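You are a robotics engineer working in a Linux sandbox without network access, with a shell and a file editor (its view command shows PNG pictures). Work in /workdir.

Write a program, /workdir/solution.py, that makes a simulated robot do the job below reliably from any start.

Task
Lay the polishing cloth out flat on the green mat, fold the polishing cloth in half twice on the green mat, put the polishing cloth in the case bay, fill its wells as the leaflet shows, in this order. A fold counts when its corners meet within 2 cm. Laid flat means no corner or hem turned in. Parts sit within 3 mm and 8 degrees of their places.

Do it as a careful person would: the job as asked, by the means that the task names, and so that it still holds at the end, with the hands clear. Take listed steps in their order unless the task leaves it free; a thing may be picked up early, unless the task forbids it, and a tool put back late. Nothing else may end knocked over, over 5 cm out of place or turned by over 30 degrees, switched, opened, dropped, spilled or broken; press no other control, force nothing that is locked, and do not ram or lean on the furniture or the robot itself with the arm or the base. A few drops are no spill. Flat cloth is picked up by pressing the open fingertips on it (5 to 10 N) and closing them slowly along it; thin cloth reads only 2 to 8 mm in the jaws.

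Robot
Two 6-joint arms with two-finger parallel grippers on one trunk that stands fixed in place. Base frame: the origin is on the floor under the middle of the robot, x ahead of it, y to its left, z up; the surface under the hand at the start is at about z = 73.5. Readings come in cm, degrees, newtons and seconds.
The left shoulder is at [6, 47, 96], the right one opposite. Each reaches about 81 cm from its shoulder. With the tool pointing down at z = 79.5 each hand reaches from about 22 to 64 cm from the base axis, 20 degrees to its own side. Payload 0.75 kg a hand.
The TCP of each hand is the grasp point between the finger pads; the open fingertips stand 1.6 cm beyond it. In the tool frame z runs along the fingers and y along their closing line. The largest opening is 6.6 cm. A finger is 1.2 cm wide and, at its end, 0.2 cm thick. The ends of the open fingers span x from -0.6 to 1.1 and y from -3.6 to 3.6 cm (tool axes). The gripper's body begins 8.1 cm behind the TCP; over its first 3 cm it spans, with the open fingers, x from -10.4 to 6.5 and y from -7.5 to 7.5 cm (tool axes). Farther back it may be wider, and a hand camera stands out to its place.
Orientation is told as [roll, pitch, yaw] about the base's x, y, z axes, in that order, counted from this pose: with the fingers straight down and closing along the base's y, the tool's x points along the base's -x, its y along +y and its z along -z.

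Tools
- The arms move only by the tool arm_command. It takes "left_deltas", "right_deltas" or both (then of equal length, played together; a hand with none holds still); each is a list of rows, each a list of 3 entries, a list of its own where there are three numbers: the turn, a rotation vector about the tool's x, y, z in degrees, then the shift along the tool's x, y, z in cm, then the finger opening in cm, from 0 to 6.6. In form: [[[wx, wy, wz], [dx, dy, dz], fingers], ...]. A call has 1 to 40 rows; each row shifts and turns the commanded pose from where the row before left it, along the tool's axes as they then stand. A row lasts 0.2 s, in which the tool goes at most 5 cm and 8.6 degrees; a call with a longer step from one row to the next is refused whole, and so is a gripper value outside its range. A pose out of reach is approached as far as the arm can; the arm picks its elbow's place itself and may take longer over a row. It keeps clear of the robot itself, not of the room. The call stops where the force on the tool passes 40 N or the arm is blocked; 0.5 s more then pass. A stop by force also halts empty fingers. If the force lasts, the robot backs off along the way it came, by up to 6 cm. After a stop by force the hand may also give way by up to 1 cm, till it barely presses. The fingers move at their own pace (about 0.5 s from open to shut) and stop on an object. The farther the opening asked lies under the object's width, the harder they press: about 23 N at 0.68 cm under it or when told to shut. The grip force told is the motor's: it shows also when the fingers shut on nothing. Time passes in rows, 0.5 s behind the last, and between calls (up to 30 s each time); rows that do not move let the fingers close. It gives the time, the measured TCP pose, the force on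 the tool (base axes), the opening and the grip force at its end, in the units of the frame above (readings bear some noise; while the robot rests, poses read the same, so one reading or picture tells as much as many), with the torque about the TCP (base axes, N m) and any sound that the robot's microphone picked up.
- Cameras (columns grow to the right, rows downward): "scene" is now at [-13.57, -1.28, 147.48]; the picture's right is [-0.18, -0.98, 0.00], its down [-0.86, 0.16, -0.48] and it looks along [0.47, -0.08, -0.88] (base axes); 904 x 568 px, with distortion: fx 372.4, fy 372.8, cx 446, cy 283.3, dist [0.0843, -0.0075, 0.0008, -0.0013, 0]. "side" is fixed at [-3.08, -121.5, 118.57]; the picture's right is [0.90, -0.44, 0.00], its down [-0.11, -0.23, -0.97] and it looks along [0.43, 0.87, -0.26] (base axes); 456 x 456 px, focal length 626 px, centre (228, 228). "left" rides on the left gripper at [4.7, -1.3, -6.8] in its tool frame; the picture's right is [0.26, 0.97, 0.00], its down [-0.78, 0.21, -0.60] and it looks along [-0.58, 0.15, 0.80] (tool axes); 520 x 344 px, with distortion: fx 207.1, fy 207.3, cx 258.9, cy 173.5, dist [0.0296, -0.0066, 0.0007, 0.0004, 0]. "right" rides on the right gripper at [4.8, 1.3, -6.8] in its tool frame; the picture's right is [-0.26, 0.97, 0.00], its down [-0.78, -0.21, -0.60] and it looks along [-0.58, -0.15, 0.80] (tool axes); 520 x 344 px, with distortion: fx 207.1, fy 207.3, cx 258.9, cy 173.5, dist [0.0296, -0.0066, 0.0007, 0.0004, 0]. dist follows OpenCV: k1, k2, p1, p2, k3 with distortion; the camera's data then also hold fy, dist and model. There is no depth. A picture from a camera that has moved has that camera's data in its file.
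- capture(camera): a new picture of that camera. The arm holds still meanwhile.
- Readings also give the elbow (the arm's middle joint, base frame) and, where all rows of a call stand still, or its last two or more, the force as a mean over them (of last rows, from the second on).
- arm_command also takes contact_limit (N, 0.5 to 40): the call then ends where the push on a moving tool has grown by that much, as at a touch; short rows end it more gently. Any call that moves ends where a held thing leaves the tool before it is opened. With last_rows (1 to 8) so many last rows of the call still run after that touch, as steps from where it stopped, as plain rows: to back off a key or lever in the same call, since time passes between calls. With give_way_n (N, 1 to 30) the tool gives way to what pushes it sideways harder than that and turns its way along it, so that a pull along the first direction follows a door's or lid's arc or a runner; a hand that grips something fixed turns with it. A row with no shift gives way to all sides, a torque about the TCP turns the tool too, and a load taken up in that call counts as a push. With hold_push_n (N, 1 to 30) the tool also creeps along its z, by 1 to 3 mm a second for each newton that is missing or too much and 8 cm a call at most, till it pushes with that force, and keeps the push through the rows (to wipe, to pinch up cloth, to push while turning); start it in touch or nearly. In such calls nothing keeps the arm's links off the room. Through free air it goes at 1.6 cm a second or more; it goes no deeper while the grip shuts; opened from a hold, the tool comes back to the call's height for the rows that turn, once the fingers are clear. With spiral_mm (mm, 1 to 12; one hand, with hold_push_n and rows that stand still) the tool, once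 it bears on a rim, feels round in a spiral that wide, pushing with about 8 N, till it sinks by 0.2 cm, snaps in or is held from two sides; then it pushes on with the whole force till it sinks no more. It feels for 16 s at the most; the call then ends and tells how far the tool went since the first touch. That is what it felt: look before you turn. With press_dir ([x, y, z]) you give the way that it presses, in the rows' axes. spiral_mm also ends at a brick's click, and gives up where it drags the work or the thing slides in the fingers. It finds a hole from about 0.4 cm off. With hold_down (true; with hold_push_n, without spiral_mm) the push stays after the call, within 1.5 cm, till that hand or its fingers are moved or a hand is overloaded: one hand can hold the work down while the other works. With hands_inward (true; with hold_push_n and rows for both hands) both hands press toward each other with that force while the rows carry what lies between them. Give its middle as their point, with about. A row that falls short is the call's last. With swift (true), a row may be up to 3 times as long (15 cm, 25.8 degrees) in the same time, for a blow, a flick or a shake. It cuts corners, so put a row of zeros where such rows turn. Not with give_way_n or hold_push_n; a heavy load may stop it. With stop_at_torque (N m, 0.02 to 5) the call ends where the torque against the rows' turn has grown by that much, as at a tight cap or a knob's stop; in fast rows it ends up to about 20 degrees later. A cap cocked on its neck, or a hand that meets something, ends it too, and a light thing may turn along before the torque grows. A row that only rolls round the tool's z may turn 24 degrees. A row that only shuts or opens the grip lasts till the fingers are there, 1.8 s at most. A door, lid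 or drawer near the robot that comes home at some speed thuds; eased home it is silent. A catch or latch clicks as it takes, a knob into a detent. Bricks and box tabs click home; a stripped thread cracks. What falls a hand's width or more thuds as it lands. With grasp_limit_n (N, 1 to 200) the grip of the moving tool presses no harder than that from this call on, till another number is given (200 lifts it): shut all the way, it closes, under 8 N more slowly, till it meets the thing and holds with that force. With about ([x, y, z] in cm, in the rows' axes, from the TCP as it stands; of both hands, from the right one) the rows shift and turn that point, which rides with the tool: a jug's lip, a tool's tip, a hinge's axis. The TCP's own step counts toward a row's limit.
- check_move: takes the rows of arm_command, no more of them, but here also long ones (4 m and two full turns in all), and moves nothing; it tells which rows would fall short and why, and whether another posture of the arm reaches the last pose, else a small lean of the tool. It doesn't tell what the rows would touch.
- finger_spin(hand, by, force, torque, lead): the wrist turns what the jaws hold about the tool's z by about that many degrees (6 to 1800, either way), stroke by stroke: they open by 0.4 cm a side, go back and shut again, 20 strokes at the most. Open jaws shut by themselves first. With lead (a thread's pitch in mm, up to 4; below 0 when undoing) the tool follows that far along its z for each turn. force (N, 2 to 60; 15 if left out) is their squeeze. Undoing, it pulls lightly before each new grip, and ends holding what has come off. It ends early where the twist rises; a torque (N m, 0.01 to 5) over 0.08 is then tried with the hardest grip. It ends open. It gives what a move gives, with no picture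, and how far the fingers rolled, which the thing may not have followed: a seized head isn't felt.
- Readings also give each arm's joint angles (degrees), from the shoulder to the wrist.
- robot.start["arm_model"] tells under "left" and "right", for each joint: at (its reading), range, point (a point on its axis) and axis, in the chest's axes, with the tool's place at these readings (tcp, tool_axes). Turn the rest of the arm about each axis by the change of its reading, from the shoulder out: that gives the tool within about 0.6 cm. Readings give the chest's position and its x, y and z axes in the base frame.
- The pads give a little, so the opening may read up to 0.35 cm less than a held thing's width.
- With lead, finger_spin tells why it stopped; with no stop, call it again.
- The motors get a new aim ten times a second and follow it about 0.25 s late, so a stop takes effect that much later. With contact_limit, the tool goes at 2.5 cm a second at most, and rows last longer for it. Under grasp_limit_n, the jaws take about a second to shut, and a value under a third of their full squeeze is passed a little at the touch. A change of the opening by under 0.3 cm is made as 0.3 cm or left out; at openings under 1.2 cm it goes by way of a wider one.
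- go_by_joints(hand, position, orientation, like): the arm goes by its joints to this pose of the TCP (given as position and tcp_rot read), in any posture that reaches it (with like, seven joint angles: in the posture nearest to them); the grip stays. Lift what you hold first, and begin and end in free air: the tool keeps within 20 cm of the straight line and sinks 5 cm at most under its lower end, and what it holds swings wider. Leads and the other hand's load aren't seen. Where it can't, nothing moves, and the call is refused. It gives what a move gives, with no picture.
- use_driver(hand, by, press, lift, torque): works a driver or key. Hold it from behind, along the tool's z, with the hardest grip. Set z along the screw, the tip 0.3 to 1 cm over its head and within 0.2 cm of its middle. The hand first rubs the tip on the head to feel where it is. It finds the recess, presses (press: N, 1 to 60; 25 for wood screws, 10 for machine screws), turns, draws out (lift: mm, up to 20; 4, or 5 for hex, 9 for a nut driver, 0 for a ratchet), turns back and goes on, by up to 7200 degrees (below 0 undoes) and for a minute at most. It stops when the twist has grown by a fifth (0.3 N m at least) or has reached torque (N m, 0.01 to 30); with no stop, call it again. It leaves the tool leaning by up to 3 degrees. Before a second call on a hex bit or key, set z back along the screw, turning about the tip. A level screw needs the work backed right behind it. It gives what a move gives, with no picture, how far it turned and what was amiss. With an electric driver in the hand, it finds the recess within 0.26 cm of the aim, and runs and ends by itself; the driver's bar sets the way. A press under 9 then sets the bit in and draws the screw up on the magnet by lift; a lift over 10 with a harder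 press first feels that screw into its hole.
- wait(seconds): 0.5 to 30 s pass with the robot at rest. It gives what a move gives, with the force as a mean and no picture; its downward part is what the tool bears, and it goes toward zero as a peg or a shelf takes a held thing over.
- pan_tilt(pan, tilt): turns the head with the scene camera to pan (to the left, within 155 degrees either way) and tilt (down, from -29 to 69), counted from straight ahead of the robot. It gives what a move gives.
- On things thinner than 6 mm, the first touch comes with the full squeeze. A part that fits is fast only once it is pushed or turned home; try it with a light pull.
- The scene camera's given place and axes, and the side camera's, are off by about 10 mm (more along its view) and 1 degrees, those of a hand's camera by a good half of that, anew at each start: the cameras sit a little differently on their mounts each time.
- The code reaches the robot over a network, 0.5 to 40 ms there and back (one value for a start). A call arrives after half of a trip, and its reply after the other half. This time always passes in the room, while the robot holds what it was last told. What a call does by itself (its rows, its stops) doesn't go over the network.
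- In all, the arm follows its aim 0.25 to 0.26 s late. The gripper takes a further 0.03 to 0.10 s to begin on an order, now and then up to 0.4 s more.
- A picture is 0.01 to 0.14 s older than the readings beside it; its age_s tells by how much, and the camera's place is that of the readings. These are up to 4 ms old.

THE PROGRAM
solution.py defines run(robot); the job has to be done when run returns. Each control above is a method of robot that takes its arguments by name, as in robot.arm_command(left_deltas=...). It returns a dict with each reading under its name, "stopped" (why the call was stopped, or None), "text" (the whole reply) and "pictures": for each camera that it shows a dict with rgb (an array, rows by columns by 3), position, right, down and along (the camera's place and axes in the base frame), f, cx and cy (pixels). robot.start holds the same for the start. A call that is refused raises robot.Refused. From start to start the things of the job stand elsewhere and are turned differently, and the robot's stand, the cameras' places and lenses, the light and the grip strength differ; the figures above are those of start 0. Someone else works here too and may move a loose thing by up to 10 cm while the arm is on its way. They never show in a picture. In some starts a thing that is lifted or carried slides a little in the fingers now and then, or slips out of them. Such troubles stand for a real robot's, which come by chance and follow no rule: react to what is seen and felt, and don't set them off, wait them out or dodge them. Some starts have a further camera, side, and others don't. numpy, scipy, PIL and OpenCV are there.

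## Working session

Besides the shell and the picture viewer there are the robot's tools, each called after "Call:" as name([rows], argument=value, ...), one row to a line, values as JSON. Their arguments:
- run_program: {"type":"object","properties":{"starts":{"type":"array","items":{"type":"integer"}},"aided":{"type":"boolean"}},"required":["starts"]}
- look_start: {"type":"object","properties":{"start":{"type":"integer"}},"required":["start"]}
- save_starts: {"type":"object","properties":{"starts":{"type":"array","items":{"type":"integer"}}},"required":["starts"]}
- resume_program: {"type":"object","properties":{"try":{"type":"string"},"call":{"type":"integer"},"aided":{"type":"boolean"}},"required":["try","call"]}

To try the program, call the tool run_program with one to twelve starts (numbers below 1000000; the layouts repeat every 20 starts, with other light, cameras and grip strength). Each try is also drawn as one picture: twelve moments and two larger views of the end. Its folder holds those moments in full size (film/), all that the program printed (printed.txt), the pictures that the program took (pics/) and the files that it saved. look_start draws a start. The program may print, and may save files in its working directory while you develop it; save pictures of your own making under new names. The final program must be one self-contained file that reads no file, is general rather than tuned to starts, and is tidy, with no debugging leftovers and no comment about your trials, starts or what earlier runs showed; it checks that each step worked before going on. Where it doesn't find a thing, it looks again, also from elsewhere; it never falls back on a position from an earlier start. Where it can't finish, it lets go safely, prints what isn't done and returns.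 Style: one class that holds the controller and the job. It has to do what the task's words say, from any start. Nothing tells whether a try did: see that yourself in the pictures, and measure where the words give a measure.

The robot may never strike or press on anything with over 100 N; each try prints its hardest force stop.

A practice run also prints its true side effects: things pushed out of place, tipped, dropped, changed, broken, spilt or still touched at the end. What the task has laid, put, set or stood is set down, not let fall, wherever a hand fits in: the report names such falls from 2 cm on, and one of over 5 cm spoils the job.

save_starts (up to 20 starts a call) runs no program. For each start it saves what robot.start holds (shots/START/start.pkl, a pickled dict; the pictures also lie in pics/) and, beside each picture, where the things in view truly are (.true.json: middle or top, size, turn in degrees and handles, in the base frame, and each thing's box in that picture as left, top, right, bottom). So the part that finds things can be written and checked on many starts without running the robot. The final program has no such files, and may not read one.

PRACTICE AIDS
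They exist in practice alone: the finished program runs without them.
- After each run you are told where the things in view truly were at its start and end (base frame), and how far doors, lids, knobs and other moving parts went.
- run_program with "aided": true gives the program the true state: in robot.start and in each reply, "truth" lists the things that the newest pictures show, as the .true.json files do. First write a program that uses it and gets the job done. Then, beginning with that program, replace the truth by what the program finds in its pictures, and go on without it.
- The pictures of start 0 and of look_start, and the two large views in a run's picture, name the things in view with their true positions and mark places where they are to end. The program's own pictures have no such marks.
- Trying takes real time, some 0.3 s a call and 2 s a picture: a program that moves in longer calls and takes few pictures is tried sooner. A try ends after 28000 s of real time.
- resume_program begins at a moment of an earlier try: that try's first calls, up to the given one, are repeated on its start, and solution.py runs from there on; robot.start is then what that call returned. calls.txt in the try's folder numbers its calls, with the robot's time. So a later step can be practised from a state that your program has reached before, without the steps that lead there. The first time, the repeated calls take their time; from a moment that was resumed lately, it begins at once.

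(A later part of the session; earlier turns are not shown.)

```bash
cd /workdir; cat src/40_cloth_hand.py src/45_flat.py
```

```text
    # ----------------------------------------------------- handling the cloth

    def surface(self, point):
        return MAT_Z if np.abs((point - self.mat) @ self.mat_axes)[:2].max() < MAT / 2 else TABLE_Z

    def corner_spot(self, hand, corner, inset, skew=0):
        """Where and how to pinch a corner with level fingertips, best across its middle line; or None."""
        point = corner["tip"] + toward(corner["yaw"]) * inset
        point = at_height(point, self.surface(point))
        out = self.bearing(hand, point)
        options = []
        for change in range(-180, 180, 10):
            yaw = corner["yaw"] + skew + change
            if abs(wrap(yaw - out)) > 130:
                continue
            way = np.sign(np.cos(np.radians(yaw - out)))
            for lean in range(0, 39 if way > 0 else 31, 2):
                if self.reaches(hand, point - UP * 1.2, tool_axes(yaw, lean * way)):
                    if self.clearance(point, tool_axes(yaw, lean * way)) > 0.8:
                        options.append((lean / 2 + abs(wrap(change, 180)) + abs(wrap(yaw - out)) / 20, yaw, lean * way))
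                    break
        return (point, tool_axes(*min(options)[1:])) if options else None

    def press(self, points):
        """Sink the fingertips from just over {hand: point} till they press on it."""
        free = {h: self.reading[h + "_ft_force"][2] for h in points}
        steps = {h: np.clip(0.45 * (norm((points[h] - self.shoulder[h])[:2]) / 50) ** 2, 0.18, 0.45) for h in points}
        sunk = dict.fromkeys(points, 0)
        while steps:
            before, way = {h: self.pose(h)[0] - points[h] for h in steps}, {}
            for h, off in before.items():
                step = steps[h] * (1.6 if off[2] > 0.9 and self.reading[h + "_ft_force"][2] - free[h] < 5 else 1)
                sunk[h] += step
                way[h] = (self.aim(h)[0] - UP * step - at_height(off, 0) * 0.6 * (off[2] > 0.6), self.aim(h)[1], None)
            self.play(self.route([way]))
            for h, off in before.items():
                push, height = self.reading[h + "_ft_force"][2] - free[h], self.pose(h)[0][2] - points[h][2]
                stalled = off[2] - height < steps[h] / 2
                if push > (9 if stalled else 14) + 7 * (height > 0.55) or sunk[h] > 2.8:
                    del steps[h]

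    def touch_down(self, spots):
        """Bring the fingertips down on {hand: (point, axes)} and press them on."""
        sinking, free = dict(spots), None
        for height in (3.2, 2.4, 1.8, 1.3):
            self.steer({h: (point + UP * height, axes) for h, (point, axes) in sinking.items()})
            free = free or {h: self.reading[h + "_ft_force"][2] for h in spots}
            sinking = {h: spot for h, spot in sinking.items() if self.reading[h + "_ft_force"][2] - free[h] < 16}
            if not sinking:
                return
        self.press({h: point for h, (point, _) in sinking.items()})

    def slide(self, goals):
        """Slide the pressing fingertips over the table to {hand: point}."""
        starts = {h: (self.pose(h)[0], *self.aim(h)) for h in goals}
        ways = {h: at_height(goals[h] - starts[h][0], 0) for h in goals}
        log = []
        for _ in range(30):
            rests = {h: at_height(goals[h] - self.pose(h)[0], 0) for h in goals}
            rests = {h: rest for h, rest in rests.items() if rest @ unit(ways[h]) > 0.15}
            log.append("/".join("%.1f,%.0f" % (norm(rest), self.reading[h + "_ft_force"][2]) for h, rest in rests.items()))
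            if not rests:
                break
            most = max(map(norm, rests.values()))
            share, way = np.clip(0.7, 0.3 / most, 3 / most), {}
            for h, rest in rests.items():
                start, aimed, axes = starts[h]
                gone = at_height(self.pose(h)[0] - start, 0)
                drift = gone - unit(ways[h]) * (gone @ unit(ways[h]))
                point = at_height(self.aim(h)[0] + rest * share - drift * 0.5, self.pose(h)[0][2] + aimed[2] - start[2])
                way[h] = (point, axes, None)
            if not self.play(self.route([way], 1)):
                break
        self.trace("slid " + " ".join(log), goals)

    def lift_off(self, *hands):
        """Take the sideways push off the pressing fingertips, then lift them."""
        ends = {h: (self.pose(h)[0], *self.aim(h)) for h in hands}
        self.play(self.route([{h: (at_height(end, aimed[2]), axes, None) for h, (end, aimed, axes) in ends.items()},
                              {h: (end + UP * 3.5, axes, None) for h, (end, _, axes) in ends.items()}], 0.9))

    def peek(self, tag):
        pass

    def holds_cloth(self, hand):
        return self.opening[hand] == 0 and self.reading[hand + "_opening"] > 0.02

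    def holds_all(self):
        return all(map(self.holds_cloth, HANDS))

    def correct_touch(self, spots, tolerance):
        """Set pressing fingertips down anew where they have missed {hand: (point, axes)}."""
        for _ in range(2):
            misses = {h: at_height(spots[h][0] - self.pose(h)[0], 0) for h in spots}
            aims = {h: self.aim(h) for h in spots if norm(misses[h]) > tolerance}
            self.trace("miss %s" % [m[:2].round(2) for m in misses.values()], [])
            if not aims:
                return
            self.play(self.route([{h: (point + misses[h] * share + UP * lift, axes, None) for h, (point, axes) in aims.items()}
                                  for share, lift in ((0, 2.6), (1, 2.6), (1, 0))], 0.7))

    def pinch(self, spots, tolerance=0.6):
        """Press the open fingers on {hand: (point, axes)}, shut them and lift a little; True if all hold."""
        self.touch_down(spots)
        self.correct_touch(spots, tolerance)
        self.trace("down off %s" % [(self.pose(h)[0] - spots[h][0]).round(2) for h in spots], spots)
        self.peek("down")
        self.grip({h: [0, 0] for h in spots})
        self.play(self.route([{h: (point + UP * 2.6, axes, 0) for h, (point, axes) in spots.items()}], 0.8))
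        self.grip({h: [0] for h in spots})
        self.trace("pinch", spots)
        self.peek("up")
        return all(self.holds_cloth(h) for h in spots)

    def take_corners(self, corners, inset=1.1):
        """Pinch {hand: corner} and lift them a little; False if one cannot be had."""
        corners, doubts = dict(corners), {h: self.own_doubt(corners[h]) for h in corners}
        for more, skew in ((0, 0), (0.3, 0), (0.5, 40), (0.8, -40)):
            spots = {h: self.corner_spot(h, corners[h], inset + more, skew) for h in corners if not self.holds_cloth(h)}
            if None in spots.values():
                return False
            self.approach({h: (point + UP * 4.5, axes) for h, (point, axes) in spots.items()}, OPEN)
            for h in spots:
                corners[h] = self.corner_from_hand(h, corners[h])
                spots[h] = corners[h] and self.corner_spot(h, corners[h], inset + more, skew)
                if spots[h] is None:
                    return False
                self.grip_turn[h] = yaw_of(spots[h][1]) - corners[h]["yaw"]
                self.grip_doubt[h] = min(self.own_doubt(corners[h]), doubts[h])
            self.approach({h: (point + UP * 4, axes) for h, (point, axes) in spots.items()}, 4.6 + 2 * more)
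            self.pinch(spots)
            if all(self.holds_cloth(h) for h in corners):
                return True
        return False

    def held_station(self, hand, point, inward, least=0):
        """The station at which the held corner's middle line points inward, as far as the wrist turns."""
        yaw, out = self.station(hand)[1], self.bearing(hand, point)
        return point, np.clip(yaw + wrap(inward + self.grip_turn[hand] - yaw), out - 140, out + 140), least

    def let_go(self, *hands, opening=5.5):
        """Open the fingers and lift them off the cloth."""
        self.let_go_at = [(self.pose(h)[0], self.grip_doubt[h]) for h in hands if self.holds_cloth(h)]
        self.grip({h: np.minimum([2, 4, 5.5, 5.5], opening) for h in hands})
        self.play(self.route([{h: (self.aim(h)[0] + UP * 6, self.aim(h)[1], None) for h in hands}], 1.7))

    def put_down(self):
        """Lower whatever the hands still hold of the cloth, and let go."""
        holding = [h for h in HANDS if self.holds_cloth(h)]
        if len(holding) == 1 and self.pose(holding[0])[0][2] > MAT_Z + 6:
            self.park(*(h for h in HANDS if h not in holding))
            self.drag(holding[0], True)
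        for _ in range(2):
            if any(self.pose(h)[0][2] > MAT_Z + 2 for h in holding):
                points = {h: self.aim(h)[0] for h in holding}
                self.carry([{h: (vec(min(p[0], self.mat[0]), p[1], MAT_Z + 1), self.station(h)[1], 0)
                             for h, p in points.items()}], 1.5)
        if holding:
            self.let_go(*holding)

    def hand_gap(self):
        return norm(self.pose("left")[0] - self.pose("right")[0])

    def draw_taut(self, stations_at, span, most, lag):
        """Part the hands till the cloth between them holds them back by lag; gives the span that it allows."""
        while span < most and self.carry([stations_at(span)], 1) and span - self.hand_gap() < lag and self.holds_all():
            span += 0.7 if span - self.hand_gap() > lag - 0.7 or 26 < span < 33 else 1.3
        return self.hand_gap() - 0.3

    def trace(self, tag, hands):
        pass

    # ----------------------------------------------------- laying it out flat

    def laying_line(self):
        """The y at which to lay the cloth: within reach of both hands, its corners clear of the parts."""
        def cost(y):
            corner = {"tip": vec(self.mat[0] - 15.5, y - 15.5, MAT_Z), "yaw": 45}
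            spot = self.corner_spot("right", corner, 1.1)
            return (abs(y - 3) + 4 * max(0, self.mat[0] + 12 - self.farthest_hem(y))
                    + (20 if spot is None else abs(wrap(yaw_of(spot[1]) - 45, 180)) / 10))

        return min(self.mat[1] + np.arange(-2.5, 2.6, 0.5), key=cost)

    def farthest_hem(self, y):
        """The x up to which both hands can stroke out the far corners of a cloth whose middle is at y."""
        for x in self.mat[0] + np.arange(13, 0, -0.5):
            points = {h: vec(x - 0.9, y + SIDE[h] * (CLOTH / 2 - 0.9), MAT_Z) for h in HANDS}
            if all(self.sliding_axes(h, point, point) is not None for h, point in points.items()):
                break
        return x

    def square_corners(self, sight):
        """The corners of a cloth that lies about square: far left, near left, near right, far right."""
        return [self.box_corner(sight, way) for way in (45, 135, 225, 315)]

    def is_flat(self, sight, lenience=0):
        corners = self.square_corners(sight)
        tips = np.array([c["tip"] for c in corners])
        hems = norm(tips - np.roll(tips, 1, 0))
        out_of_reach = max(0, self.mat[0] + 12.5 - self.farthest_hem(tips[:, 1].mean()))
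        self.trace("flat? area %.0f hems %s doubts %s over %.1f/%.1f" % (sight["area"], hems.round(1), np.round([self.corner_doubt(c) for c in corners], 1), self.overhang(sight), out_of_reach), [])
        return (sight["area"] > 850 - 25 * lenience and hems.min() > 28.5 - lenience
                and max(map(self.corner_doubt, corners)) < 1.2 + lenience
                and self.overhang(sight) < 0.5 + out_of_reach + lenience and abs(wrap(heading(tips[0] - tips[1]))) < 20)

    def is_nearly_flat(self, sight):
        """Whether only the far corners, which the hands have held, lie a little short."""
        corners = self.square_corners(sight)
        tips = np.array([c["tip"] for c in corners])
        return (sight["area"] > 740 and norm(tips - np.roll(tips, 1, 0)).min() > 25
                and max(map(self.corner_doubt, corners[1:3])) < 1.5 and max(map(self.own_doubt, corners[::3])) < 2.5)

    def held_doubts(self, corner):
        """The doubts with which this corner was taken, if a hand has just let go of it."""
        return [doubt for point, doubt in self.let_go_at if norm((corner["tip"] - point)[:2]) < 3.2]

    def own_doubt(self, corner):
        """Like corner_doubt, but a good corner stays trusted however the fingers have bent it."""
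        return min([self.corner_doubt(corner), 4] + [max(doubt, 0.9) for doubt in self.held_doubts(corner)])

    def drawing_goal(self):
        return vec(np.clip(self.mat[0] - 13, 34, 39), np.clip(self.mat[1] - 12, -5, 4), MAT_Z)

    def drag(self, hand, lift):
        """Bring the held corner down at the drawing goal, so that the cloth trails behind it.

        With lift, the cloth is first hung up and taken out over the mat.
        """
        goal = self.drawing_goal()
        if lift:
            point, yaw, _ = self.station(hand)
            top = goal + (vec(14, 30, 30) if hand == "left" else vec(17, 12, 34))
            self.carry([{hand: (at_height(point, MAT_Z + 34), yaw, 0)}, {hand: (top, yaw, 30)}])
        back = heading(self.aim(hand)[0] - goal)
        self.carry([{hand: self.held_station(hand, at_height(goal + toward(back) * gap, z), back)}
                    for gap, z in ((6, MAT_Z + 3), (2.5, MAT_Z + 0.8), (0, MAT_Z + 0.3))])
        self.trace("dragged", [hand])

    def draw_out(self, sight):
        """Draw the cloth across the mat by one corner, which straightens the hems that meet there."""
        goal = self.drawing_goal()

        def cost(option):
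            hand, c = option
            tried = sum(norm(c["tip"] - tip) < 2.5 for tip in self.drawn_by)
            return (min(self.corner_doubt(c), 4) / 2 + (hand == "right") + 2 * tried
                    + max(0, (c["tip"] - goal) @ vec(1, 0.8, 0) - 14) / 3 + 2 * (norm(c["tip"] - goal) < 6))

        options = [(h, c) for c in sight["corners"] for h in HANDS if self.corner_spot(h, c, 1.1)]
        if options:
            hand, corner = min(options, key=cost)
            self.drawn_by.append(corner["tip"])
            self.trace("draw out %s" % (corner["tip"] - self.mat), [])
            if self.take_corners({hand: corner}):
                way = corner["tip"] - goal
                self.drag(hand, hand == "right" or norm(way) < 12 or abs(wrap(heading(way) - corner["yaw"])) > 110)

    def hem_to_take(self, sight, wish, weight):
        """The two corners that look most like the ends of one hem: (cost, corners, way); or None.

        The way is 1 where the cloth lies ahead of that hem and -1 where behind; one against the wish costs weight.
        """
        within = {h: [c for c in sight["corners"] if self.corner_spot(h, c, 1.1)] for h in HANDS}
        options = []
        for left in within["left"]:
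            for right in within["right"]:
                hem = left["tip"] - right["tip"]
                if norm(hem) < 16 or abs(wrap(heading(hem) - 90)) > 75:
                    continue
                line = right["tip"] + hem * np.linspace(0.1, 0.9, 9)[:, None]
                astray = norm(line[:, None] - sight["outline"]).min(1).max()
                way = -np.sign(np.cross(hem, sight["outline"].mean(0) - right["tip"])[2])
                cost = (self.own_doubt(left) + self.own_doubt(right) + astray / 2 + abs(norm(hem) - 28.5) / 3
                        + 3 * (norm(hem) > CLOTH + 1.5) + weight * (way != wish))
                options.append((cost, {"left": left, "right": right}, way))
        return min(options, key=lambda option: option[0], default=None)

    def hem_stations(self, x, y, height, span, way, least=0):
        """Both hands on a hem that lies across at x, with the cloth toward way (1 ahead, -1 behind)."""
        return {h: self.held_station(h, vec(x, y + SIDE[h] * span / 2, MAT_Z + height), -SIDE[h] * (90 - 45 * way),
                                     least) for h in HANDS}

    def laying_path(self, span, way):
        """The stations that lay the cloth down from its hanging height, trailing toward way; or None.

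        Trailing behind, it is let down beside the table and drawn up over the edge, which smooths it. Trailing
        ahead, it is swung out and drawn a long way, which unrolls whatever is turned under.
        """
        y, height, x = self.laying_line(), CLOTH + 2.5, self.mat[0]
        far, brink = min(x + 10.5, self.farthest_hem(y) - 2.5), x - TABLE_EDGE - 4
        for short in np.arange(0, 15, 0.5):
            if way < 0:
                steps = ((x - 14, height, 25), (brink, height, 10), (brink, 20, 0), (brink + 12, 10, 0),
                         (far - short - 9, 3, 0), (far - short - 2, 1, 0), (far - short, 0.5, 0))
            else:
                out, near = x + 15 - short, max(brink + 1, 23)
                steps = ((out - 12, height, 25), (out, height, 25), (out - 10, 24, 20), (near + 5, 10, 0),
                         (near, 5, 0), (near, 1.5, 0))
            path = [self.hem_stations(at, y + max(0, span - CLOTH) / 2, z, span, way, lean) for at, z, lean in steps]
            if self.ways_along(path[:2], 1) and self.ways_along(path[-2:], 1) and self.ways_along(path, 2):
                return path
        return None

    def lay_out(self, corners, way):
        """Hang the cloth from two corners and lay it down trailing toward way; True if it was laid."""
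        path = self.take_corners(corners) and self.laying_path(CLOTH - 1, way)
        if not path:
            return False
        x, y, _ = (path[0]["left"][0] + path[0]["right"][0]) / 2
        lifted = {h: (point + UP * 4, yaw, lean) for h, (point, yaw, lean) in zip(HANDS, map(self.station, HANDS))}
        gap = min(self.hand_gap() - 0.5, 25.5)
        if not (self.carry([lifted, self.hem_stations(x, y, CLOTH - 7, min(gap, 24), way, 25)], 3.5)
                and self.carry([self.hem_stations(x, y, CLOTH + 3, gap, way, 25)], 1.4)):
            return False
        span = self.draw_taut(lambda span: self.hem_stations(x, y, CLOTH + 3, span, way, 25), gap + 1, 44, 3.1)
        self.trace("hang %.1f way %d" % (span, way), HANDS)
        path = self.holds_all() and self.laying_path(span + 0.8, way)
        legs = path and (((path[:3], 3), (path[3:], 2.2)) if way < 0 else ((path[:1], 1), (path[1:3], 4.6), (path[3:], 2.2)))
        if not (legs and all(self.carry(*leg) and self.holds_all() for leg in legs)):
            return False
        self.trace("laid", HANDS)
        self.let_go(*HANDS, opening=self.RELEASE)
        return True

    RELEASE, PULL_IN = 3.6, 1.3

    def sliding_axes(self, hand, start, end):
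        """Tool axes with which the shut fingertips can stroke the mat from start to end; or None."""
        far = max(start, end, key=lambda p: norm(p - self.shoulder[hand]))
        out = self.bearing(hand, far)
        for change in sorted(range(-90, 91, 30), key=abs):
            for lean in range(0, 47, 2):
                axes = turn(toward(out - 90) * lean) @ tool_axes(out + change)
                if self.reaches(hand, far - UP * 1.2, axes, 1.5):
                    if min(self.clearance(p, axes, 0) for p in (start, end)) > 0.8:
                        return axes
                    break
        return None

    def pull_corners(self, sight):
        """Stroke the far corners out to where the near hem says that they belong, the whole cloth onto the mat."""
        far_left, near_left, near_right, far_right = self.square_corners(sight)
        corners, middle = {"left": far_left, "right": far_right}, (near_left["tip"] + near_right["tip"]) / 2
        across = unit(at_height(near_left["tip"] - near_right["tip"], 0))
        ahead = np.cross(across, UP)

        def strokes():
            starts = {h: at_height(c["tip"] + toward(c["yaw"]) * self.PULL_IN, MAT_Z) for h, c in corners.items()}
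            wanted = self.mat[0] - 17.7 - min(near_left["tip"][0], near_right["tip"][0])
            for more in np.arange(max(0.5, wanted), -1.6, -0.5):
                ends = {h: at_height(middle + ahead * (CLOTH - 0.3 + more) + across * SIDE[h] * (CLOTH / 2 + 0.2)
                                     - unit(ahead + across * SIDE[h]) * self.PULL_IN, MAT_Z) for h in HANDS}
                axes = {h: self.sliding_axes(h, starts[h], ends[h]) for h in HANDS}
                if all(a is not None for a in axes.values()):
                    return {h: (starts[h] + UP * (0.1 + 0.49 * np.sin(np.radians(lean_of(axes[h])))), axes[h], ends[h])
                            for h in HANDS}
            return None

        plan = strokes()
        if plan is None:
            return
        self.approach({h: (point + UP * 6, axes) for h, (point, axes, _) in plan.items()}, OPEN)
        corners = {h: self.corner_from_hand(h, corners[h]) or corners[h] for h in HANDS}
        plan = strokes() or plan
        self.approach({h: (point + UP * 4.5, axes) for h, (point, axes, _) in plan.items()}, 0)
        self.touch_down({h: plan[h][:2] for h in HANDS})
        self.correct_touch({h: plan[h][:2] for h in HANDS}, 0.45)
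        self.slide({h: plan[h][2] for h in HANDS})
        self.lift_off(*HANDS)

    def lay_flat(self):
        """Lay the cloth out till it is seen to lie flat on the mat; gives that sight, or None."""
        laid, drawn, pulls = 0, False, 0
        for attempt in range(24):
            sight = self.see_cloth()
            if sight is None:
                return None
            if self.is_flat(sight, 0.5 * (attempt // 8)):
                return sight
            if laid < 0 and pulls < 2 and self.is_nearly_flat(sight):
                pulls += 1
                self.pull_corners(sight)
                continue
            hem = self.hem_to_take(sight, -laid or -1, 6 if laid else 2)
            self.trace("hem %s" % (hem and (round(hem[0], 1), hem[2]),), [])
            drawn = hem is None or hem[0] > (9 if drawn else 6 if attempt else 2.5)
            laid, pulls = 0, 0
            if drawn:
                self.draw_out(sight)
            elif self.lay_out(*hem[1:]):
                laid = hem[2]
            self.put_down()
        return None
```

```bash
cd /workdir; cat src/50_fold.py src/90_job.py; cat dev.py; cat tmp/k.py
```

```text
    # --------------------------------------------------------------- folding

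    def level_spot(self, hand, point, yaw, least=0, skew=0, margin=2.4):
        """A pose on the mat with level fingertips, or None.

        It leans along its yaw as the reach needs, and turns up to skew away from the shoulder where that helps.
        """
        options = []
        for change in np.arange(0, skew + 1, 10):
            turned = yaw + change * np.sign(wrap(self.bearing(hand, point) - yaw))
            for lean in range(least, 43, 2):
                spot = at_height(point, MAT_Z + 0.1 + 0.49 * np.sin(np.radians(lean))), tool_axes(turned, lean)
                if self.reaches(hand, spot[0] - UP * 1.2, spot[1], margin):
                    if self.clearance(*spot, 4.8) > 0.6:
                        options.append((lean + change, spot))
                    break
        return min(options, key=lambda option: option[0])[1] if options else None

    def look_placed(self, hand):
        """A hand's picture, with the arm's error learnt anew from the mat's edges in it."""
        camera = self.look(hand)
        change, seen = self.fit_camera(camera, self.mat_edges(), (12, 5, 2), vec(0.5, 0.5, 0.4, 1.5, 1.5, 1.5))
        if np.sort(seen.reshape(4, -1).sum(1))[1] >= 5:
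            self.note_arm_error(hand, camera["read"], self.pose_behind(self.moved(camera, change)))
        return self.mounted(camera, self.true_pose(hand, *camera["read"]))

    def edge_middle(self, camera, middle, inward, slack_ahead=0.5):
        """The middle of a full-length edge of the cloth, as this camera shows it near middle; or None.

        What the edge lacks of its length lies in waves; slack_ahead is their share beyond the middle.
        """
        outline = self.cloth_outline(camera)
        if outline is None:
            return None
        along = np.cross(UP, inward)
        along *= np.sign(along[0])
        u, v = ((outline[0][outline[1]] - middle) @ axis for axis in (along, inward))
        near = v[(abs(u) < 3) & (abs(v) < 3)]
        if len(near) < 8:
            return None
        v = v - np.median(near)
        ends = [u[(abs(u - end * CLOTH / 2) < 3) & (v > 1.2) & (v < 4.5)] for end in (1, -1)]
        if min(len(end) for end in ends) < 6:
            return None
        far, close = (np.median(end) for end in ends)
        self.trace("edge %.2f" % (far - close), [])
        slack = max(0, CLOTH + 0.2 - (far - close))
        return middle + along * ((far + close) / 2 + slack * (slack_ahead - 0.5)) + inward * np.median(near)

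    def ridge_stations(self, centre, across, span, height, least=0):
        """Both hands facing each other on a ridge that runs from right to left with the heading across."""
        return {h: self.held_station(h, at_height(centre + toward(across) * SIDE[h] * span / 2, MAT_Z + height),
                                     across + 90 + 90 * SIDE[h], least) for h in HANDS}

    def edge_near(self, camera, point, inward):
        """The point moved along inward onto the cloth's edge, as this camera shows it; or None."""
        outline = self.cloth_outline(camera, point)
        if outline is None:
            return None
        u, v = ((outline[0][outline[1]] - point) @ axis for axis in (np.cross(UP, inward), inward))
        near = v[(abs(u) < 3) & (abs(v) < 2.5)]
        return point + inward * np.median(near) if len(near) >= 8 else None

    def ridge_path(self, end, across, span, way, least):
        """The stations that hang a doubled cloth up by its ridge, swing it out and lay it, the ridge at end."""
        return [self.ridge_stations(end - toward(way) * back, across, span, height, least)
                for back, height in ((13, 17), (19, 15.5), (11, 8.3), (5, 3.5), (0, 1.2))]

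    def strip_spots(self, hem, fold):
        """Where the hands take the once folded cloth: the left one on the lower hem, the right one near the fold."""
        across = heading(hem - fold)
        left = self.level_spot("left", hem + toward(across) * (0.5 - self.OVERLAP), across, 0, 0, 1.7)
        options = []
        for skew in (0, 10, 20, 30, 45) if left else ():
            for least in range(18, 43, 4):
                right = self.level_spot("right", fold + toward(across) * self.RIN, across + skew, least, 0, 1.7)
                if right:
                    cost = skew + lean_of(right[1]) / 2 + 12 * max(0, 3 - self.hands_apart(left, right))
                    options.append((cost, {"left": left, "right": right}))
        return min(options, key=lambda option: option[0])[1] if options else None

    OVERLAP, ALPHA, SHIFT, RIN, SLIDE, TILT, PULL = 0.6, 10, 0, 0.8, 1.6, 0, 0

    def fold_once(self, sight):
        """Lift the flat cloth by the middles of its side hems and lay it down doubled; True if it was laid."""
        middles = {h: (self.box_corner(sight, 45 * SIDE[h])["tip"] + self.box_corner(sight, 135 * SIDE[h])["tip"]) / 2
                   for h in HANDS}
        across = unit(middles["left"] - middles["right"])
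        inward = {h: -across * SIDE[h] for h in HANDS}
        self.approach({h: (p + UP * 14, self.leaning(h, p + UP * 14, heading(inward[h]))) for h, p in middles.items()}, OPEN)
        spots = {}
        for h in HANDS:
            middle = self.edge_middle(self.look_placed(h), middles[h], inward[h], 0.8)
            middle = middles[h] if middle is None else middle
            spots[h] = self.level_spot(h, middle + inward[h] * 1.2, heading(inward[h]) - self.ALPHA, 0, 30)
            if spots[h] is None:
                return False
            self.grip_turn[h] = 0
        for _ in range(3):
            empty = {h: spots[h] for h in HANDS if not self.holds_cloth(h)}
            self.approach({h: (point + UP * 4, axes) for h, (point, axes) in empty.items()}, 4.8)
            if self.pinch(empty):
                break
        else:
            return False
        span, centre = self.hand_gap(), (spots["left"][0] + spots["right"][0]) / 2

        def path(end, span):
            stations = self.ridge_path(end, 90, span, 180, 20)
            return stations[:-1] + [self.ridge_stations(end, 90, span, 1.0)]

        def cost(end):
            spots = self.strip_spots(end + vec(13.8, 0, 0), end - vec(1.4, 0, 0))
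            if spots is None:
                return 200
            effort = lean_of(spots["left"][1]) + lean_of(spots["right"][1]) / 2 + abs(yaw_of(spots["right"][1]))
            off = abs(end[1] - self.mat[1])
            return effort + off + max(0, off - 3) * 8 + 40 * max(0, 1 - self.room_along(path(end, span + 0.5)))

        end = min((vec(max(self.mat[0] - 16.6, 32), self.mat[1] + y, MAT_Z) for y in (-3.6, -3, -2, -1, 0, 1, 2, 3, 3.6)), key=cost)
        self.trace("strip at %s cost %.0f" % (end - self.mat, cost(end)), [])
        if not self.carry([self.ridge_stations(centre, heading(across), span, z) for z in (8, 17)] + path(end, span)[:1], 1.7):
            return False
        span = self.draw_taut(lambda span: path(end, span)[0], span, span + 6, 1.9)
        if not (self.holds_all() and self.carry(path(end, span)[1:], 3.5)):
            return False
        self.trace("laid", HANDS)
        self.let_go(*HANDS)
        return True

    def take_strip(self, sight):
        """Pinch the once folded cloth across its middle; True if both hands hold it.

        A pinch takes one layer only, so the upper hem is first stroked back to bare the lower one, on which it rides.
        """
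        hem, fold = ((self.box_corner(sight, way)["tip"] + self.box_corner(sight, -way)["tip"]) / 2 for way in (45, 135))
        across = unit(hem - fold)
        spots = self.strip_spots(hem, fold)
        if spots is None:
            return False

        def hover(height, left_back, right_back):
            return {h: (spots[h][0] + UP * height - across * back, spots[h][1], self.WIDE[h])
                    for h, back in zip(HANDS, (left_back, right_back))}

        self.approach({h: place[:2] for h, place in hover(13, 5, 5).items()}, OPEN)
        seen = {h: self.edge_middle(self.look_placed(h), point, -across * SIDE[h]) for h, point in zip(HANDS, (hem, fold))}
        self.trace("scene %s %s seen %s" % (hem - self.mat, fold - self.mat, [p if p is None else p - self.mat for p in seen.values()]), [])
        hem, fold = (point if seen[h] is None else seen[h] for h, point in zip(HANDS, (hem, fold)))
        spots = self.strip_spots(hem, fold) or spots
        self.play(self.route([hover(4, 1.3, 5)], 3))
        self.touch_down({"left": (spots["left"][0] - across * 1.3, spots["left"][1])})
        start = self.pose("left")[0]
        self.slide({"left": start - across * self.SLIDE})
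        self.trace("R slid %s" % (self.pose("left")[0] - start), [])
        self.lift_off("left")
        self.play(self.route([hover(4, 0, 0), {"left": (None, None, None)}], 3))
        hem, fold = self.edge_near(self.look("left"), hem, across), self.edge_near(self.look("right"), fold, across)
        shift = np.cross(UP, across) * self.SHIFT
        spots = None if hem is None or fold is None else self.strip_spots(hem + shift, fold + shift)
        if spots is None:
            return False
        self.trace("hem %s fold %s width %.2f" % (hem - self.mat, fold - self.mat, (hem - fold) @ across), [])
        self.across = heading(across)
        return self.pinch(spots, 0.2)

    WIDE = {"left": 4.6, "right": 3.8}

    def fold_again(self, sight):
        """Lift the once folded cloth across its middle and lay it down with the new fold toward the case."""
        if not self.take_strip(sight):
            return False
        held = {h: self.aim(h) for h in HANDS}
        middle = (held["left"][0] + held["right"][0]) / 2
        self.trace("apart %.1f" % self.hands_apart(held["left"], held["right"]), HANDS)

        def poses(centre, across, z, tilt=0):
            rotation, way = turn(UP * (across - self.across)), {}
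            for h, (point, axes) in held.items():
                arm = rotation @ at_height(point - middle, 0)
                arm = arm + unit(arm) * self.PULL / 2
                point = at_height(centre, MAT_Z + z) + turn(toward(across + 90) * tilt) @ arm
                rolled = (turn(toward(across) * roll) @ rotation @ axes for roll in sorted(range(-45, 46, 3), key=abs))
                way[h] = (point, next((axes for axes in rolled if self.reaches(h, point, axes, 1.7)), None), None)
            return way

        def path(end, across):
            return [poses(middle, self.across, z) for z in (8, 16)] + [
                poses(end + toward(across + 90) * back, across, z) for back, z in ((13, 17), (19, 15.5), (11, 8.3), (5, 3.5), (0, 1.3))]

        def cost(place):
            end, across = place
            square = np.array([end + toward(across) * side + toward(across + 90) * back for side in (-8, 8) for back in (-0.5, 15.2)])
            if np.abs((square - self.mat) @ self.mat_axes)[:, :2].max() > MAT / 2 - 0.2:
                return np.inf
            ways = path(end, across)
            if any(way[h][1] is None for way in ways for h in HANDS):
                return np.inf
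            room = min(self.clearance(*way[h][:2], 3) for way in ways[-2:] for h in HANDS)
            return abs(across) / 10 + lean_of(ways[-1]["left"][1]) / 4 - (end - self.mat) @ vec(0.4, 0.1, 0) + 40 * max(0, 1 - room)

        places = [(self.on_mat(x, y), across) for x in np.arange(-9, 1, 1.5) for y in range(-14, 3, 2) for across in (0, 15, 30, 45)]
        end, across = min(places, key=cost)
        self.trace("square at %s %d cost %.0f" % (end - self.mat, across, cost((end, across))), [])
        ways, held_across = path(end, across), self.across
        if not self.play(self.route(ways[:2], 1.5)):
            return False
        self.peek('hung')
        if self.TILT:
            self.play(self.route([poses(middle, held_across, 20, self.TILT), poses(middle, held_across, 18, self.TILT), poses(middle, held_across, 20, self.TILT), ways[1]], 2))
            self.peek('tilted')
        if not (self.play(self.route(ways[2:3], 2)) and self.play(self.route(ways[3:], 3))):
            return False
        self.across = across
        self.trace("laid", HANDS)
        self.peek('laid')
        self.let_go(*HANDS, opening=2)
        self.fold_heading = across - 90
        return True

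    def stow_cloth(self, sight):
        """Pinch the folded cloth's last fold and draw it over the case's rim into the bay."""
        if not (self.survey() and self.place_by_case()):
            return False
        hand, bay = "right", self.in_case(*BAY[:2])
        case_error = self.arm_errors[hand][-1]
        ends = [self.box_corner(sight, self.fold_heading + way)["tip"] for way in (45, -45)]
        middle, yaw = (ends[0] + ends[1]) / 2, heading(ends[0] - ends[1])
        inward = toward(yaw + 90)
        spot = self.level_spot(hand, middle + inward * 0.7, yaw, 0, 10)
        if spot is None:
            return False
        self.approach({hand: (middle + UP * 7, spot[1])}, OPEN)
        for bite in (2.0, 2.4, 2.8):
            middle = self.edge_near(self.look_placed(hand), middle, inward)
            spot = None if middle is None else self.level_spot(hand, middle + inward * (bite - 0.6) / 2, yaw, 0, 10)
            if spot is None:
                return False
            self.approach({hand: (spot[0] + UP * 4.5, spot[1])}, bite + 0.6)
            if self.pinch({hand: spot}):
                break
            self.approach({hand: (middle + UP * 7, spot[1])}, OPEN)
        else:
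            return False
        self.grip_turn[hand] = yaw_of(spot[1]) - heading(inward)
        self.arm_errors[hand].append(case_error)
        tail, stations = middle + inward * 11, []
        for x, y, z in ((4.5, 14, 4.5), (3.5, 7, 4.5), (1.8, 0, 4.5), (1.2, -4, 3), (1, -6.8, 2)):
            point = at_height(bay + vec(x, y, 0), MAT_Z + z)
            while self.leaning(hand, point - UP, None) is None or lean_of(self.leaning(hand, point - UP, None)) > 40:
                point = point - toward(self.bearing(hand, point)) * 0.5
            tail = point + unit(at_height(tail - point, 0)) * 11
            stations.append({hand: self.held_station(hand, point, heading(tail - point))})
        if not self.carry(stations, 1.5):
            return False
        self.steer({hand: (point, self.aim(hand)[1])})
        self.trace("laid", [hand])
        self.let_go(hand, opening=3)
        return True

    # ---------------------------------------------------------------- the job

    def is_strip(self, sight):
        return 410 < sight["area"] < 485 and sight["sides"][0] < 16.7 and 27.5 < sight["sides"][1] < 31.8

    def is_square(self, sight):
        return 185 < sight["area"] < 255 and sight["sides"][1] < 17.5

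    def cloth_in_bay(self):
        if not self.survey():
            return False
        bay = self.in_case(*BAY[:2], FLOOR_Z)
        outline = self.cloth_outline(self.look("scene"), bay, FLOOR_Z + 0.6)
        if outline is None:
            return False
        local = (outline[0] - bay) @ self.case_axes
        area = cv2.contourArea(local[:, :2].astype(np.float32))
        self.trace("in bay: area %.0f from %s to %s" % (area, local.min(0)[:2], local.max(0)[:2]), [])
        return area > 120 and np.abs(local[:, :2]).max() < 10.6

    def do_cloth(self):
        """Lay the cloth flat, fold it twice and stow it; a step that fails is tried again, or all from the start."""
        steps = ((self.is_flat, self.fold_once), (self.is_strip, self.fold_again), (self.is_square, self.stow_cloth))
        for _ in range(3):
            stage, sight = 0, self.lay_flat()
            if sight is None:
                return False
            for _ in range(8):
                finished = steps[stage][1](sight)
                self.put_down()
                if stage == 2 and self.cloth_in_bay():
                    return True
                sight = self.see_cloth()
                if sight and finished and stage < 2 and steps[stage + 1][0](sight):
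                    stage += 1
                elif not (sight and steps[stage][0](sight)):
                    break
        return False

    def fill_well(self, name):
        for _ in range(4):
            if self.survey() and name in self.places and self.take_part(name) and self.insert_part(name):
                self.seated.append(name)
                return True
            if self.held:
                return False
        return False

    def work(self):
        self.park()
        if not (self.calibrate_head() and all(map(self.calibrate_arm, HANDS)) and self.survey()):
            return
        if not self.do_cloth():
            return
        for name in PARTS:
            if not self.fill_well(name):
                return
import glob,sys,time,pickle
_src=''.join(open(f).read() for f in sorted(glob.glob('/workdir/src/[0-9]*.py')))
exec(compile(_src,'/workdir/tmp/all.py','exec'))
try: open('/workdir/tmp/all.py','w').write(_src)
except OSError: pass
np.set_printoptions(precision=2,suppress=True,linewidth=200)
def rpy(R): return Rotation.from_matrix(R@TOOL_DOWN).as_euler('xyz',degrees=True)
import builtins
def print(*a,**k):
    with open('log.txt','a') as f: builtins.print(*a,**k,file=f)
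class Spy:
    """Robot wrapper that keeps the truth and prints stops."""
    def __init__(s,robot):
        s.r=robot; s.start=robot.start; s.Refused=robot.Refused; s.truth=robot.start.get('truth'); s.n=0; s.clock=0
    def __getattr__(s,name):
        def call(**kw):
            r=getattr(s.r,name)(**kw); s.n+=1; s.clock=r.get('clock',s.clock)
            if name=='capture' and 'truth' in r: s.truth=r['truth']
            if r.get('stopped'): print(f'  [{s.n}] STOP',r['stopped'][:160])
            if name=='arm_command':
                for l in r['text'].split('\n'):
                    if not l.startswith(('left_','right_','clock','chest','head','left joints allow','right joints allow','truth','stops so far')) and not r.get('stopped') and l.strip(): print(f'  [{s.n}] TEXT',l[:250])
            return r
        return call
class Dev(Job):
    def __init__(s,robot):
        super().__init__(Spy(robot)); s.k=0
    def thing(s,name):
        for t in s.robot.truth or []:
            if t['name']==name: return t
    def show(s,h,tag=''):
        r=s.reading; p,R=s.pose(h); a,B=s.aim(h)
        print(f"[{s.robot.n}] {tag} t={r['clock']} {h} aim {a} {rpy(B).round()} off {p-a} F {r[h+'_ft_force']} op {r[h+'_opening']} gf {r[h+'_grip_force']}")
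    def offset(s):
        t=s.thing('green mat'); return s.mat-np.array(t['top']) if t else np.zeros(3)
    def corners(s):
        t=s.thing('polishing cloth'); return t and np.array(t['own_corners'])+s.offset()
    def topview(s,cam,x0=-26,x1=24,y0=-44,y1=46,res=0.125,z=73.8):
        X=np.stack(np.meshgrid(np.arange(x1,x0,-res)+s.mat[0],np.arange(y1,y0,-res)+s.mat[1],[z],indexing='ij'),-1)[:,:,0]
        im=np.clip(s.sample(cam['rgb'],s.project(cam,X)),0,255).astype(np.uint8)[...,::-1].copy()
        return im,lambda p:(int((s.mat[1]+y1-p[1])/res),int((s.mat[0]+x1-p[0])/res))
    def snap(s,tag,cam=None,marks=()):
        cam=cam or s.look('scene'); im,px=s.topview(cam); c=s.corners(); t=s.thing('polishing cloth')
        if c is not None:
            for i,p in enumerate(c): cv2.circle(im,px(p),2,(255,0,0),-1); cv2.putText(im,str(i),px(p),0,.5,(255,255,255))
            print(f'[{s.robot.n}] SNAP {s.k} {tag} t={s.robot.clock}',(c-s.mat).round(1).tolist(),'top',t['top_z'],'open',t['lies_open'])
        for p,d in marks: cv2.circle(im,px(p),5,(0,255,255) if d<1.2 else (0,0,255),1)
        cv2.putText(im,f'{s.k} {tag}',(3,16),0,.6,(0,255,255),2); cv2.imwrite(f'top_{s.k:02d}.png',im)
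        pickle.dump((tag,dict(cam,rgb=np.clip(cam['rgb'],0,255).astype(np.uint8)),s.mat,s.mat_axes,c,t),open(f'snap_{s.k:02d}.pkl','wb')); s.k+=1
        pickle.dump(({k:v for k,v in s.__dict__.items() if k!='robot' and not callable(v)},s.robot.n,s.robot.truth),open(f'state_{s.k-1:02d}.pkl','wb'))
        return cam
    @classmethod
    def restore(cls,robot,folder,k):
        s=cls.__new__(cls); d,n,t=pickle.load(open(f'/workdir/runs/{folder}/state_{k:02d}.pkl','rb')); s.__dict__.update(dict(dict(places={},seated=[],case=None,case_axes=np.eye(3),held=None,lean=0,lowest_at=None,true_corner=False),**d)); s.robot=Spy(robot); s.robot.n=n; s.robot.truth=t
        for h in HANDS:
            if norm(s.pose(h)[0]-s.aim(h)[0])>3: s.command[h]=s.read_tcp(h)
        return s
    def setup(s):
        s.park(); assert s.calibrate_head()
        for h in HANDS: assert s.calibrate_arm(h); print(h,s.mount[h][0]-s.told_mount[h][0],[e for _,e in s.arm_errors[h]])
        print('mat',s.mat,rotvec(s.mat_axes),'offset',s.offset(),'head',s.head_error,s.gains)
    def side(s,tag):
        try: cv2.imwrite(f'side_{tag}.png',np.asarray(s.robot.capture(camera='side')['pictures']['side']['rgb'])[...,::-1])
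        except Exception as e: pass
    def trace(s,tag,hands):
        r=s.reading
        print(f"[{s.robot.n}] {tag} t={r['clock']}",*[f"| {h[0]} at {(s.pose(h)[0]-s.mat).round(1)} lag {(s.aim(h)[0]-s.pose(h)[0]).round(1)} yaw {yaw_of(s.pose(h)[1]):.0f} lean {np.degrees(np.arccos(-s.pose(h)[1][2,2])):.0f} F {r[h+'_ft_force']} op {r[h+'_opening']} gf {r[h+'_grip_force']}" for h in hands])
        if tag in ('hang',): s.side(f'{s.robot.n:03d}')
    def see_cloth(s):
        s.park(); cam=s.look('scene'); look=s.look; park=s.park
        s.look=lambda n:cam; s.park=lambda:None
        try: r=super().see_cloth()
        finally: del s.look, s.park
        s.snap('see',cam,[(k['tip'],s.corner_doubt(k)) for k in r['corners']] if r else ())
        if r: print('    area %.0f sides %.1f %.1f over %.1f'%(r['area'],*r['sides'],s.overhang(r)),*[f"| {(k['tip']-s.mat)[:2].round(1)} y{k['yaw']:.0f} a{k['angle']:.0f} b{k['blunt']:.1f} r{k['runs'][0]:.0f},{k['runs'][1]:.0f} d{s.corner_doubt(k):.1f}" for k in r['corners'][:4]])
        return r
    def shot(s,h,tag,centre=None,half=55,zoom=3):
        """Upright close-up from a hand's camera, saved as cu_NN.png."""
        cam=s.look(h); c=s.project(cam,s.pose(h)[0] if centre is None else centre)
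        im=cv2.getRectSubPix(np.clip(255*(cam['rgb']/255)**0.7,0,255).astype(np.uint8),(2*half,2*half),tuple(np.clip(c,0,519).astype(float)))[::-1,::-1,::-1]
        im=cv2.resize(im,(250,250),interpolation=cv2.INTER_CUBIC); cv2.putText(im,tag,(3,14),0,.45,(0,255,255))
        cv2.imwrite(f'cu_{len(glob.glob("cu_*.png")):02d}.png',im)
    def look_away(s):
        s.park(); s.robot.pan_tilt(pan=150,tilt=-20)
def variant():
    import os
    n=len(glob.glob('/workdir/tmp/var_*')); open(f'/workdir/tmp/var_{n}','w').close(); return n
def near(cs,p): return min(cs,key=lambda k:norm((k['tip']-p)[:2]))
def view(s,name,tag,centre,half=14):
    """Crop of half cm round a point from any camera, saved as a close-up."""
    cam=s.camera_of(s.robot.capture(camera=name)['pictures'][name]) if name=='side' else s.look(name)
    c=s.project(cam,centre); n=int(cam['lens'][0,0]*half/((centre-cam['at'])@cam['axes'][:,2]))
    im=cv2.getRectSubPix(np.clip(255*(cam['rgb']/255)**0.8,0,255).astype(np.uint8),(2*n,2*n),tuple(c.astype(float)))[...,::-1]
    if name in HANDS: im=im[::-1,::-1]
    im=cv2.resize(im,(250,250),interpolation=cv2.INTER_CUBIC); cv2.putText(im,tag,(3,14),0,.45,(0,255,255))
    cv2.imwrite(f'cu_{len(glob.glob("cu_*.png")):02d}.png',im)
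def spread(s):
    c=s.corners(); print('SPREAD 3d %.2f 2d %.2f'%(norm(c[:,None]-c[None]).max(),norm((c[:,None]-c[None])[...,:2]).max()))
def truth(s):
    s.robot.capture(camera='scene'); return s.corners()
def save_pic(s,cam,tag):
    pickle.dump((dict(cam,rgb=np.clip(cam['rgb'],0,255).astype(np.uint8)),s.mat,s.mat_axes,s.corners(),s.reading[cam['name']+'_opening'] if cam['name'] in HANDS else 0),open(f'pic_{tag}.pkl','wb'))
def _debug(s,name,tag):
    cam=s.last_camera; im=np.clip(255*(cam['rgb']/255)**0.8,0,255).astype(np.uint8)[...,::-1].copy(); im=cv2.resize(im,None,fx=2,fy=2,interpolation=cv2.INTER_CUBIC)
    dot=lambda P,c:[cv2.circle(im,tuple((q*2+.5).round().astype(int).tolist()),0,c,-1) for q in np.clip(s.project(cam,P),-9,999)]
    for e in s.case_edges(cam): dot(e[0],(0,255,255))
    p,R=s.pose_behind(cam); f,a=p+R@s.held[0],R@s.held[1]; ring=np.array([turn(a*t)@unit(np.cross(a,vec(1,0,0))) for t in range(0,360,10)])
    for z,r,_ in PARTS[name]['rings']: dot(f+a*z+ring*r,(255,0,255))
    im=im[::-1,::-1][190:,330:730].copy(); cv2.putText(im,name+' '+tag,(3,14),0,.5,(0,255,255)); cv2.imwrite(f'cu_{len(glob.glob("cu_*.png")):02d}.png',im)
    pickle.dump((name,tag,dict(cam,rgb=np.clip(cam['rgb'],0,255).astype(np.uint8)),{k:v for k,v in s.__dict__.items() if k not in('robot','last_camera') and not callable(v)}),open(f'dbg_{len(glob.glob("dbg_*.pkl")):02d}.pkl','wb'))
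Dev.debug=_debug
def parts_truth(s):
    s.robot.capture(camera='scene'); c=s.thing('optics care case')
    print('case',c and (c['centre'],c['yaw']),*[(t['name'][:7],(np.array(t['centre'])-(c['centre'] if c else 0))[:2].round(1).tolist(),t['foot_top_z'][0],t['tilt']) for t in s.robot.truth if t['name'] in ('lens spray','dust blower','swab tube','dusting brush','grease pot','colour filter')])
def jac(s,h):
    m=s.robot.start['arm_model'][h]; q=np.array(s.reading[h+'_joint angles'])-m['at']; R=np.eye(3); t=np.zeros(3); cols=[]; p=s.read_tcp(h)[0]-s.robot.start['chest position']
    for i in range(7):
        a=R@np.array(m['axis'][i],float); o=R@np.array(m['point'][i],float)+t
        if i!=2: cols.append(np.r_[np.cross(a,p-o)*np.pi/180,a])
        D=turn(a*q[i]); R=D@R; t=D@(t-o)+o
    return np.array(cols).T
_play=Job.play
def play(s,rows,**o):
    r=_play(s,rows,**o)
    if getattr(s,'jlog',None) is not None:
        h='right'; p,R=s.read_tcp(h); c,C=s.command[h]; J=jac(s,h)
        s.jlog.append((s.robot.n,np.array(s.reading[h+'_joint angles'])[[0,1,3,4,5,6]],np.linalg.solve(J,np.r_[c-p,rotvec(C@R.T)]),J,p,R,s.reading[h+'_ft_force']))
    return r
Dev.play=play
import os
START=int(os.getcwd().split('start')[-1]) if 'start' in os.getcwd() else int(os.environ.get('START',0))
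def report(s,tag,sight):
    c=s.corners(); c=c[np.argsort([heading(p-c.mean(0))%360 for p in c])]
    print('R',tag,'a%.0f'%sight['area'],'lnrf',norm(np.roll(c,-1,0)-c).round(1),'diag',norm(c[:2]-c[2:]).round(1),'z',(c[:,2]-MAT_Z).round(1),'top %.1f'%(s.thing('polishing cloth')['top_z']-MAT_Z),'over %.1f'%s.overhang(sight),'#%d'%(s.k-1))
def hems(s,tag=''):
    c=s.corners(); c=c[np.argsort([wrap(heading(p-c.mean(0))+45) for p in c])]
    print('HEMS',tag,'near right far left',norm(np.roll(c,-1,0)-c).round(1),'z',(c[:,2]-MAT_Z).round(1),'x',(c[:,0]-s.mat[0]).round(1))
def strip_report(s,sight):
    c=s.corners(); c=c[np.argsort(c[:,1])]; out=[]
    for pair in (c[2:],c[:2]):
        lo,hi=pair[np.argsort(pair[:,2])]; out.append((hi-lo).round(1))
    print('R fold1 top-lower left',out[0],'right',out[1],'hem',(c.mean(0)-s.mat).round(1),'sides',np.round(sight['sides'],1),'#%d'%(s.k-1))
def square_report(s,across):
    c=s.corners(); d=(c-c.mean(0))@turn(UP*across)
    print('R square along',d[:,0].round(1),'out',d[:,1].round(1),'z',(c[:,2]-MAT_Z).round(1),'SPREAD %.2f'%norm(c[:,None]-c[None]).max(),'#%d'%(s.k-1))
import sys; sys.path.insert(0,'/workdir')
from mock import *
import glob,time
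seen=set()
for f in sorted(glob.glob('/workdir/runs/07[789]*')+glob.glob('/workdir/runs/08[01]*')):
    run=os.path.basename(f)
    if not os.path.exists(f+'/snap_01.pkl'): continue
    out=[]
    for k in (0,1):
        s=mock_job(run,[k,k]); s.let_go_at=Dev.restore(s.robot.r,run,k).__dict__.get('let_go_at',[]); s.snap=lambda *a:None; t=time.time()
        sight=s.see_cloth(); c=s.robot.r.snaps[0][4]
        def which(k): d=norm((c-k['tip'])[:,:2]); return '%d(%.1f d%.1f)'%(d.argmin(),d.min(),s.own_doubt(k))
        if k==0:
            got=[]; s.take_corners=lambda cs:got.append(cs) or True; s.drag=lambda h,l:got.append(l); s.draw_out(sight); hem=s.hem_to_take(sight,-1,2)
            out.append('%s %s lift %s hem %s'%(list(got[0])[0][0],which(list(got[0].values())[0]),got[1],hem and round(hem[0],1)))
        else:
            hem=s.hem_to_take(sight,-1,2); out.append('| none' if hem is None else '| cost %.1f way %d L %s R %s'%(hem[0],hem[2],which(hem[1]['left']),which(hem[1]['right'])))
    y=s.laying_line(); print(run,'lay',int(run.split('start')[1])%20,*out,'y %.1f far %.1f t %.1f'%(y-s.mat[1],s.farthest_hem(y)-s.mat[0],time.time()-t))
```

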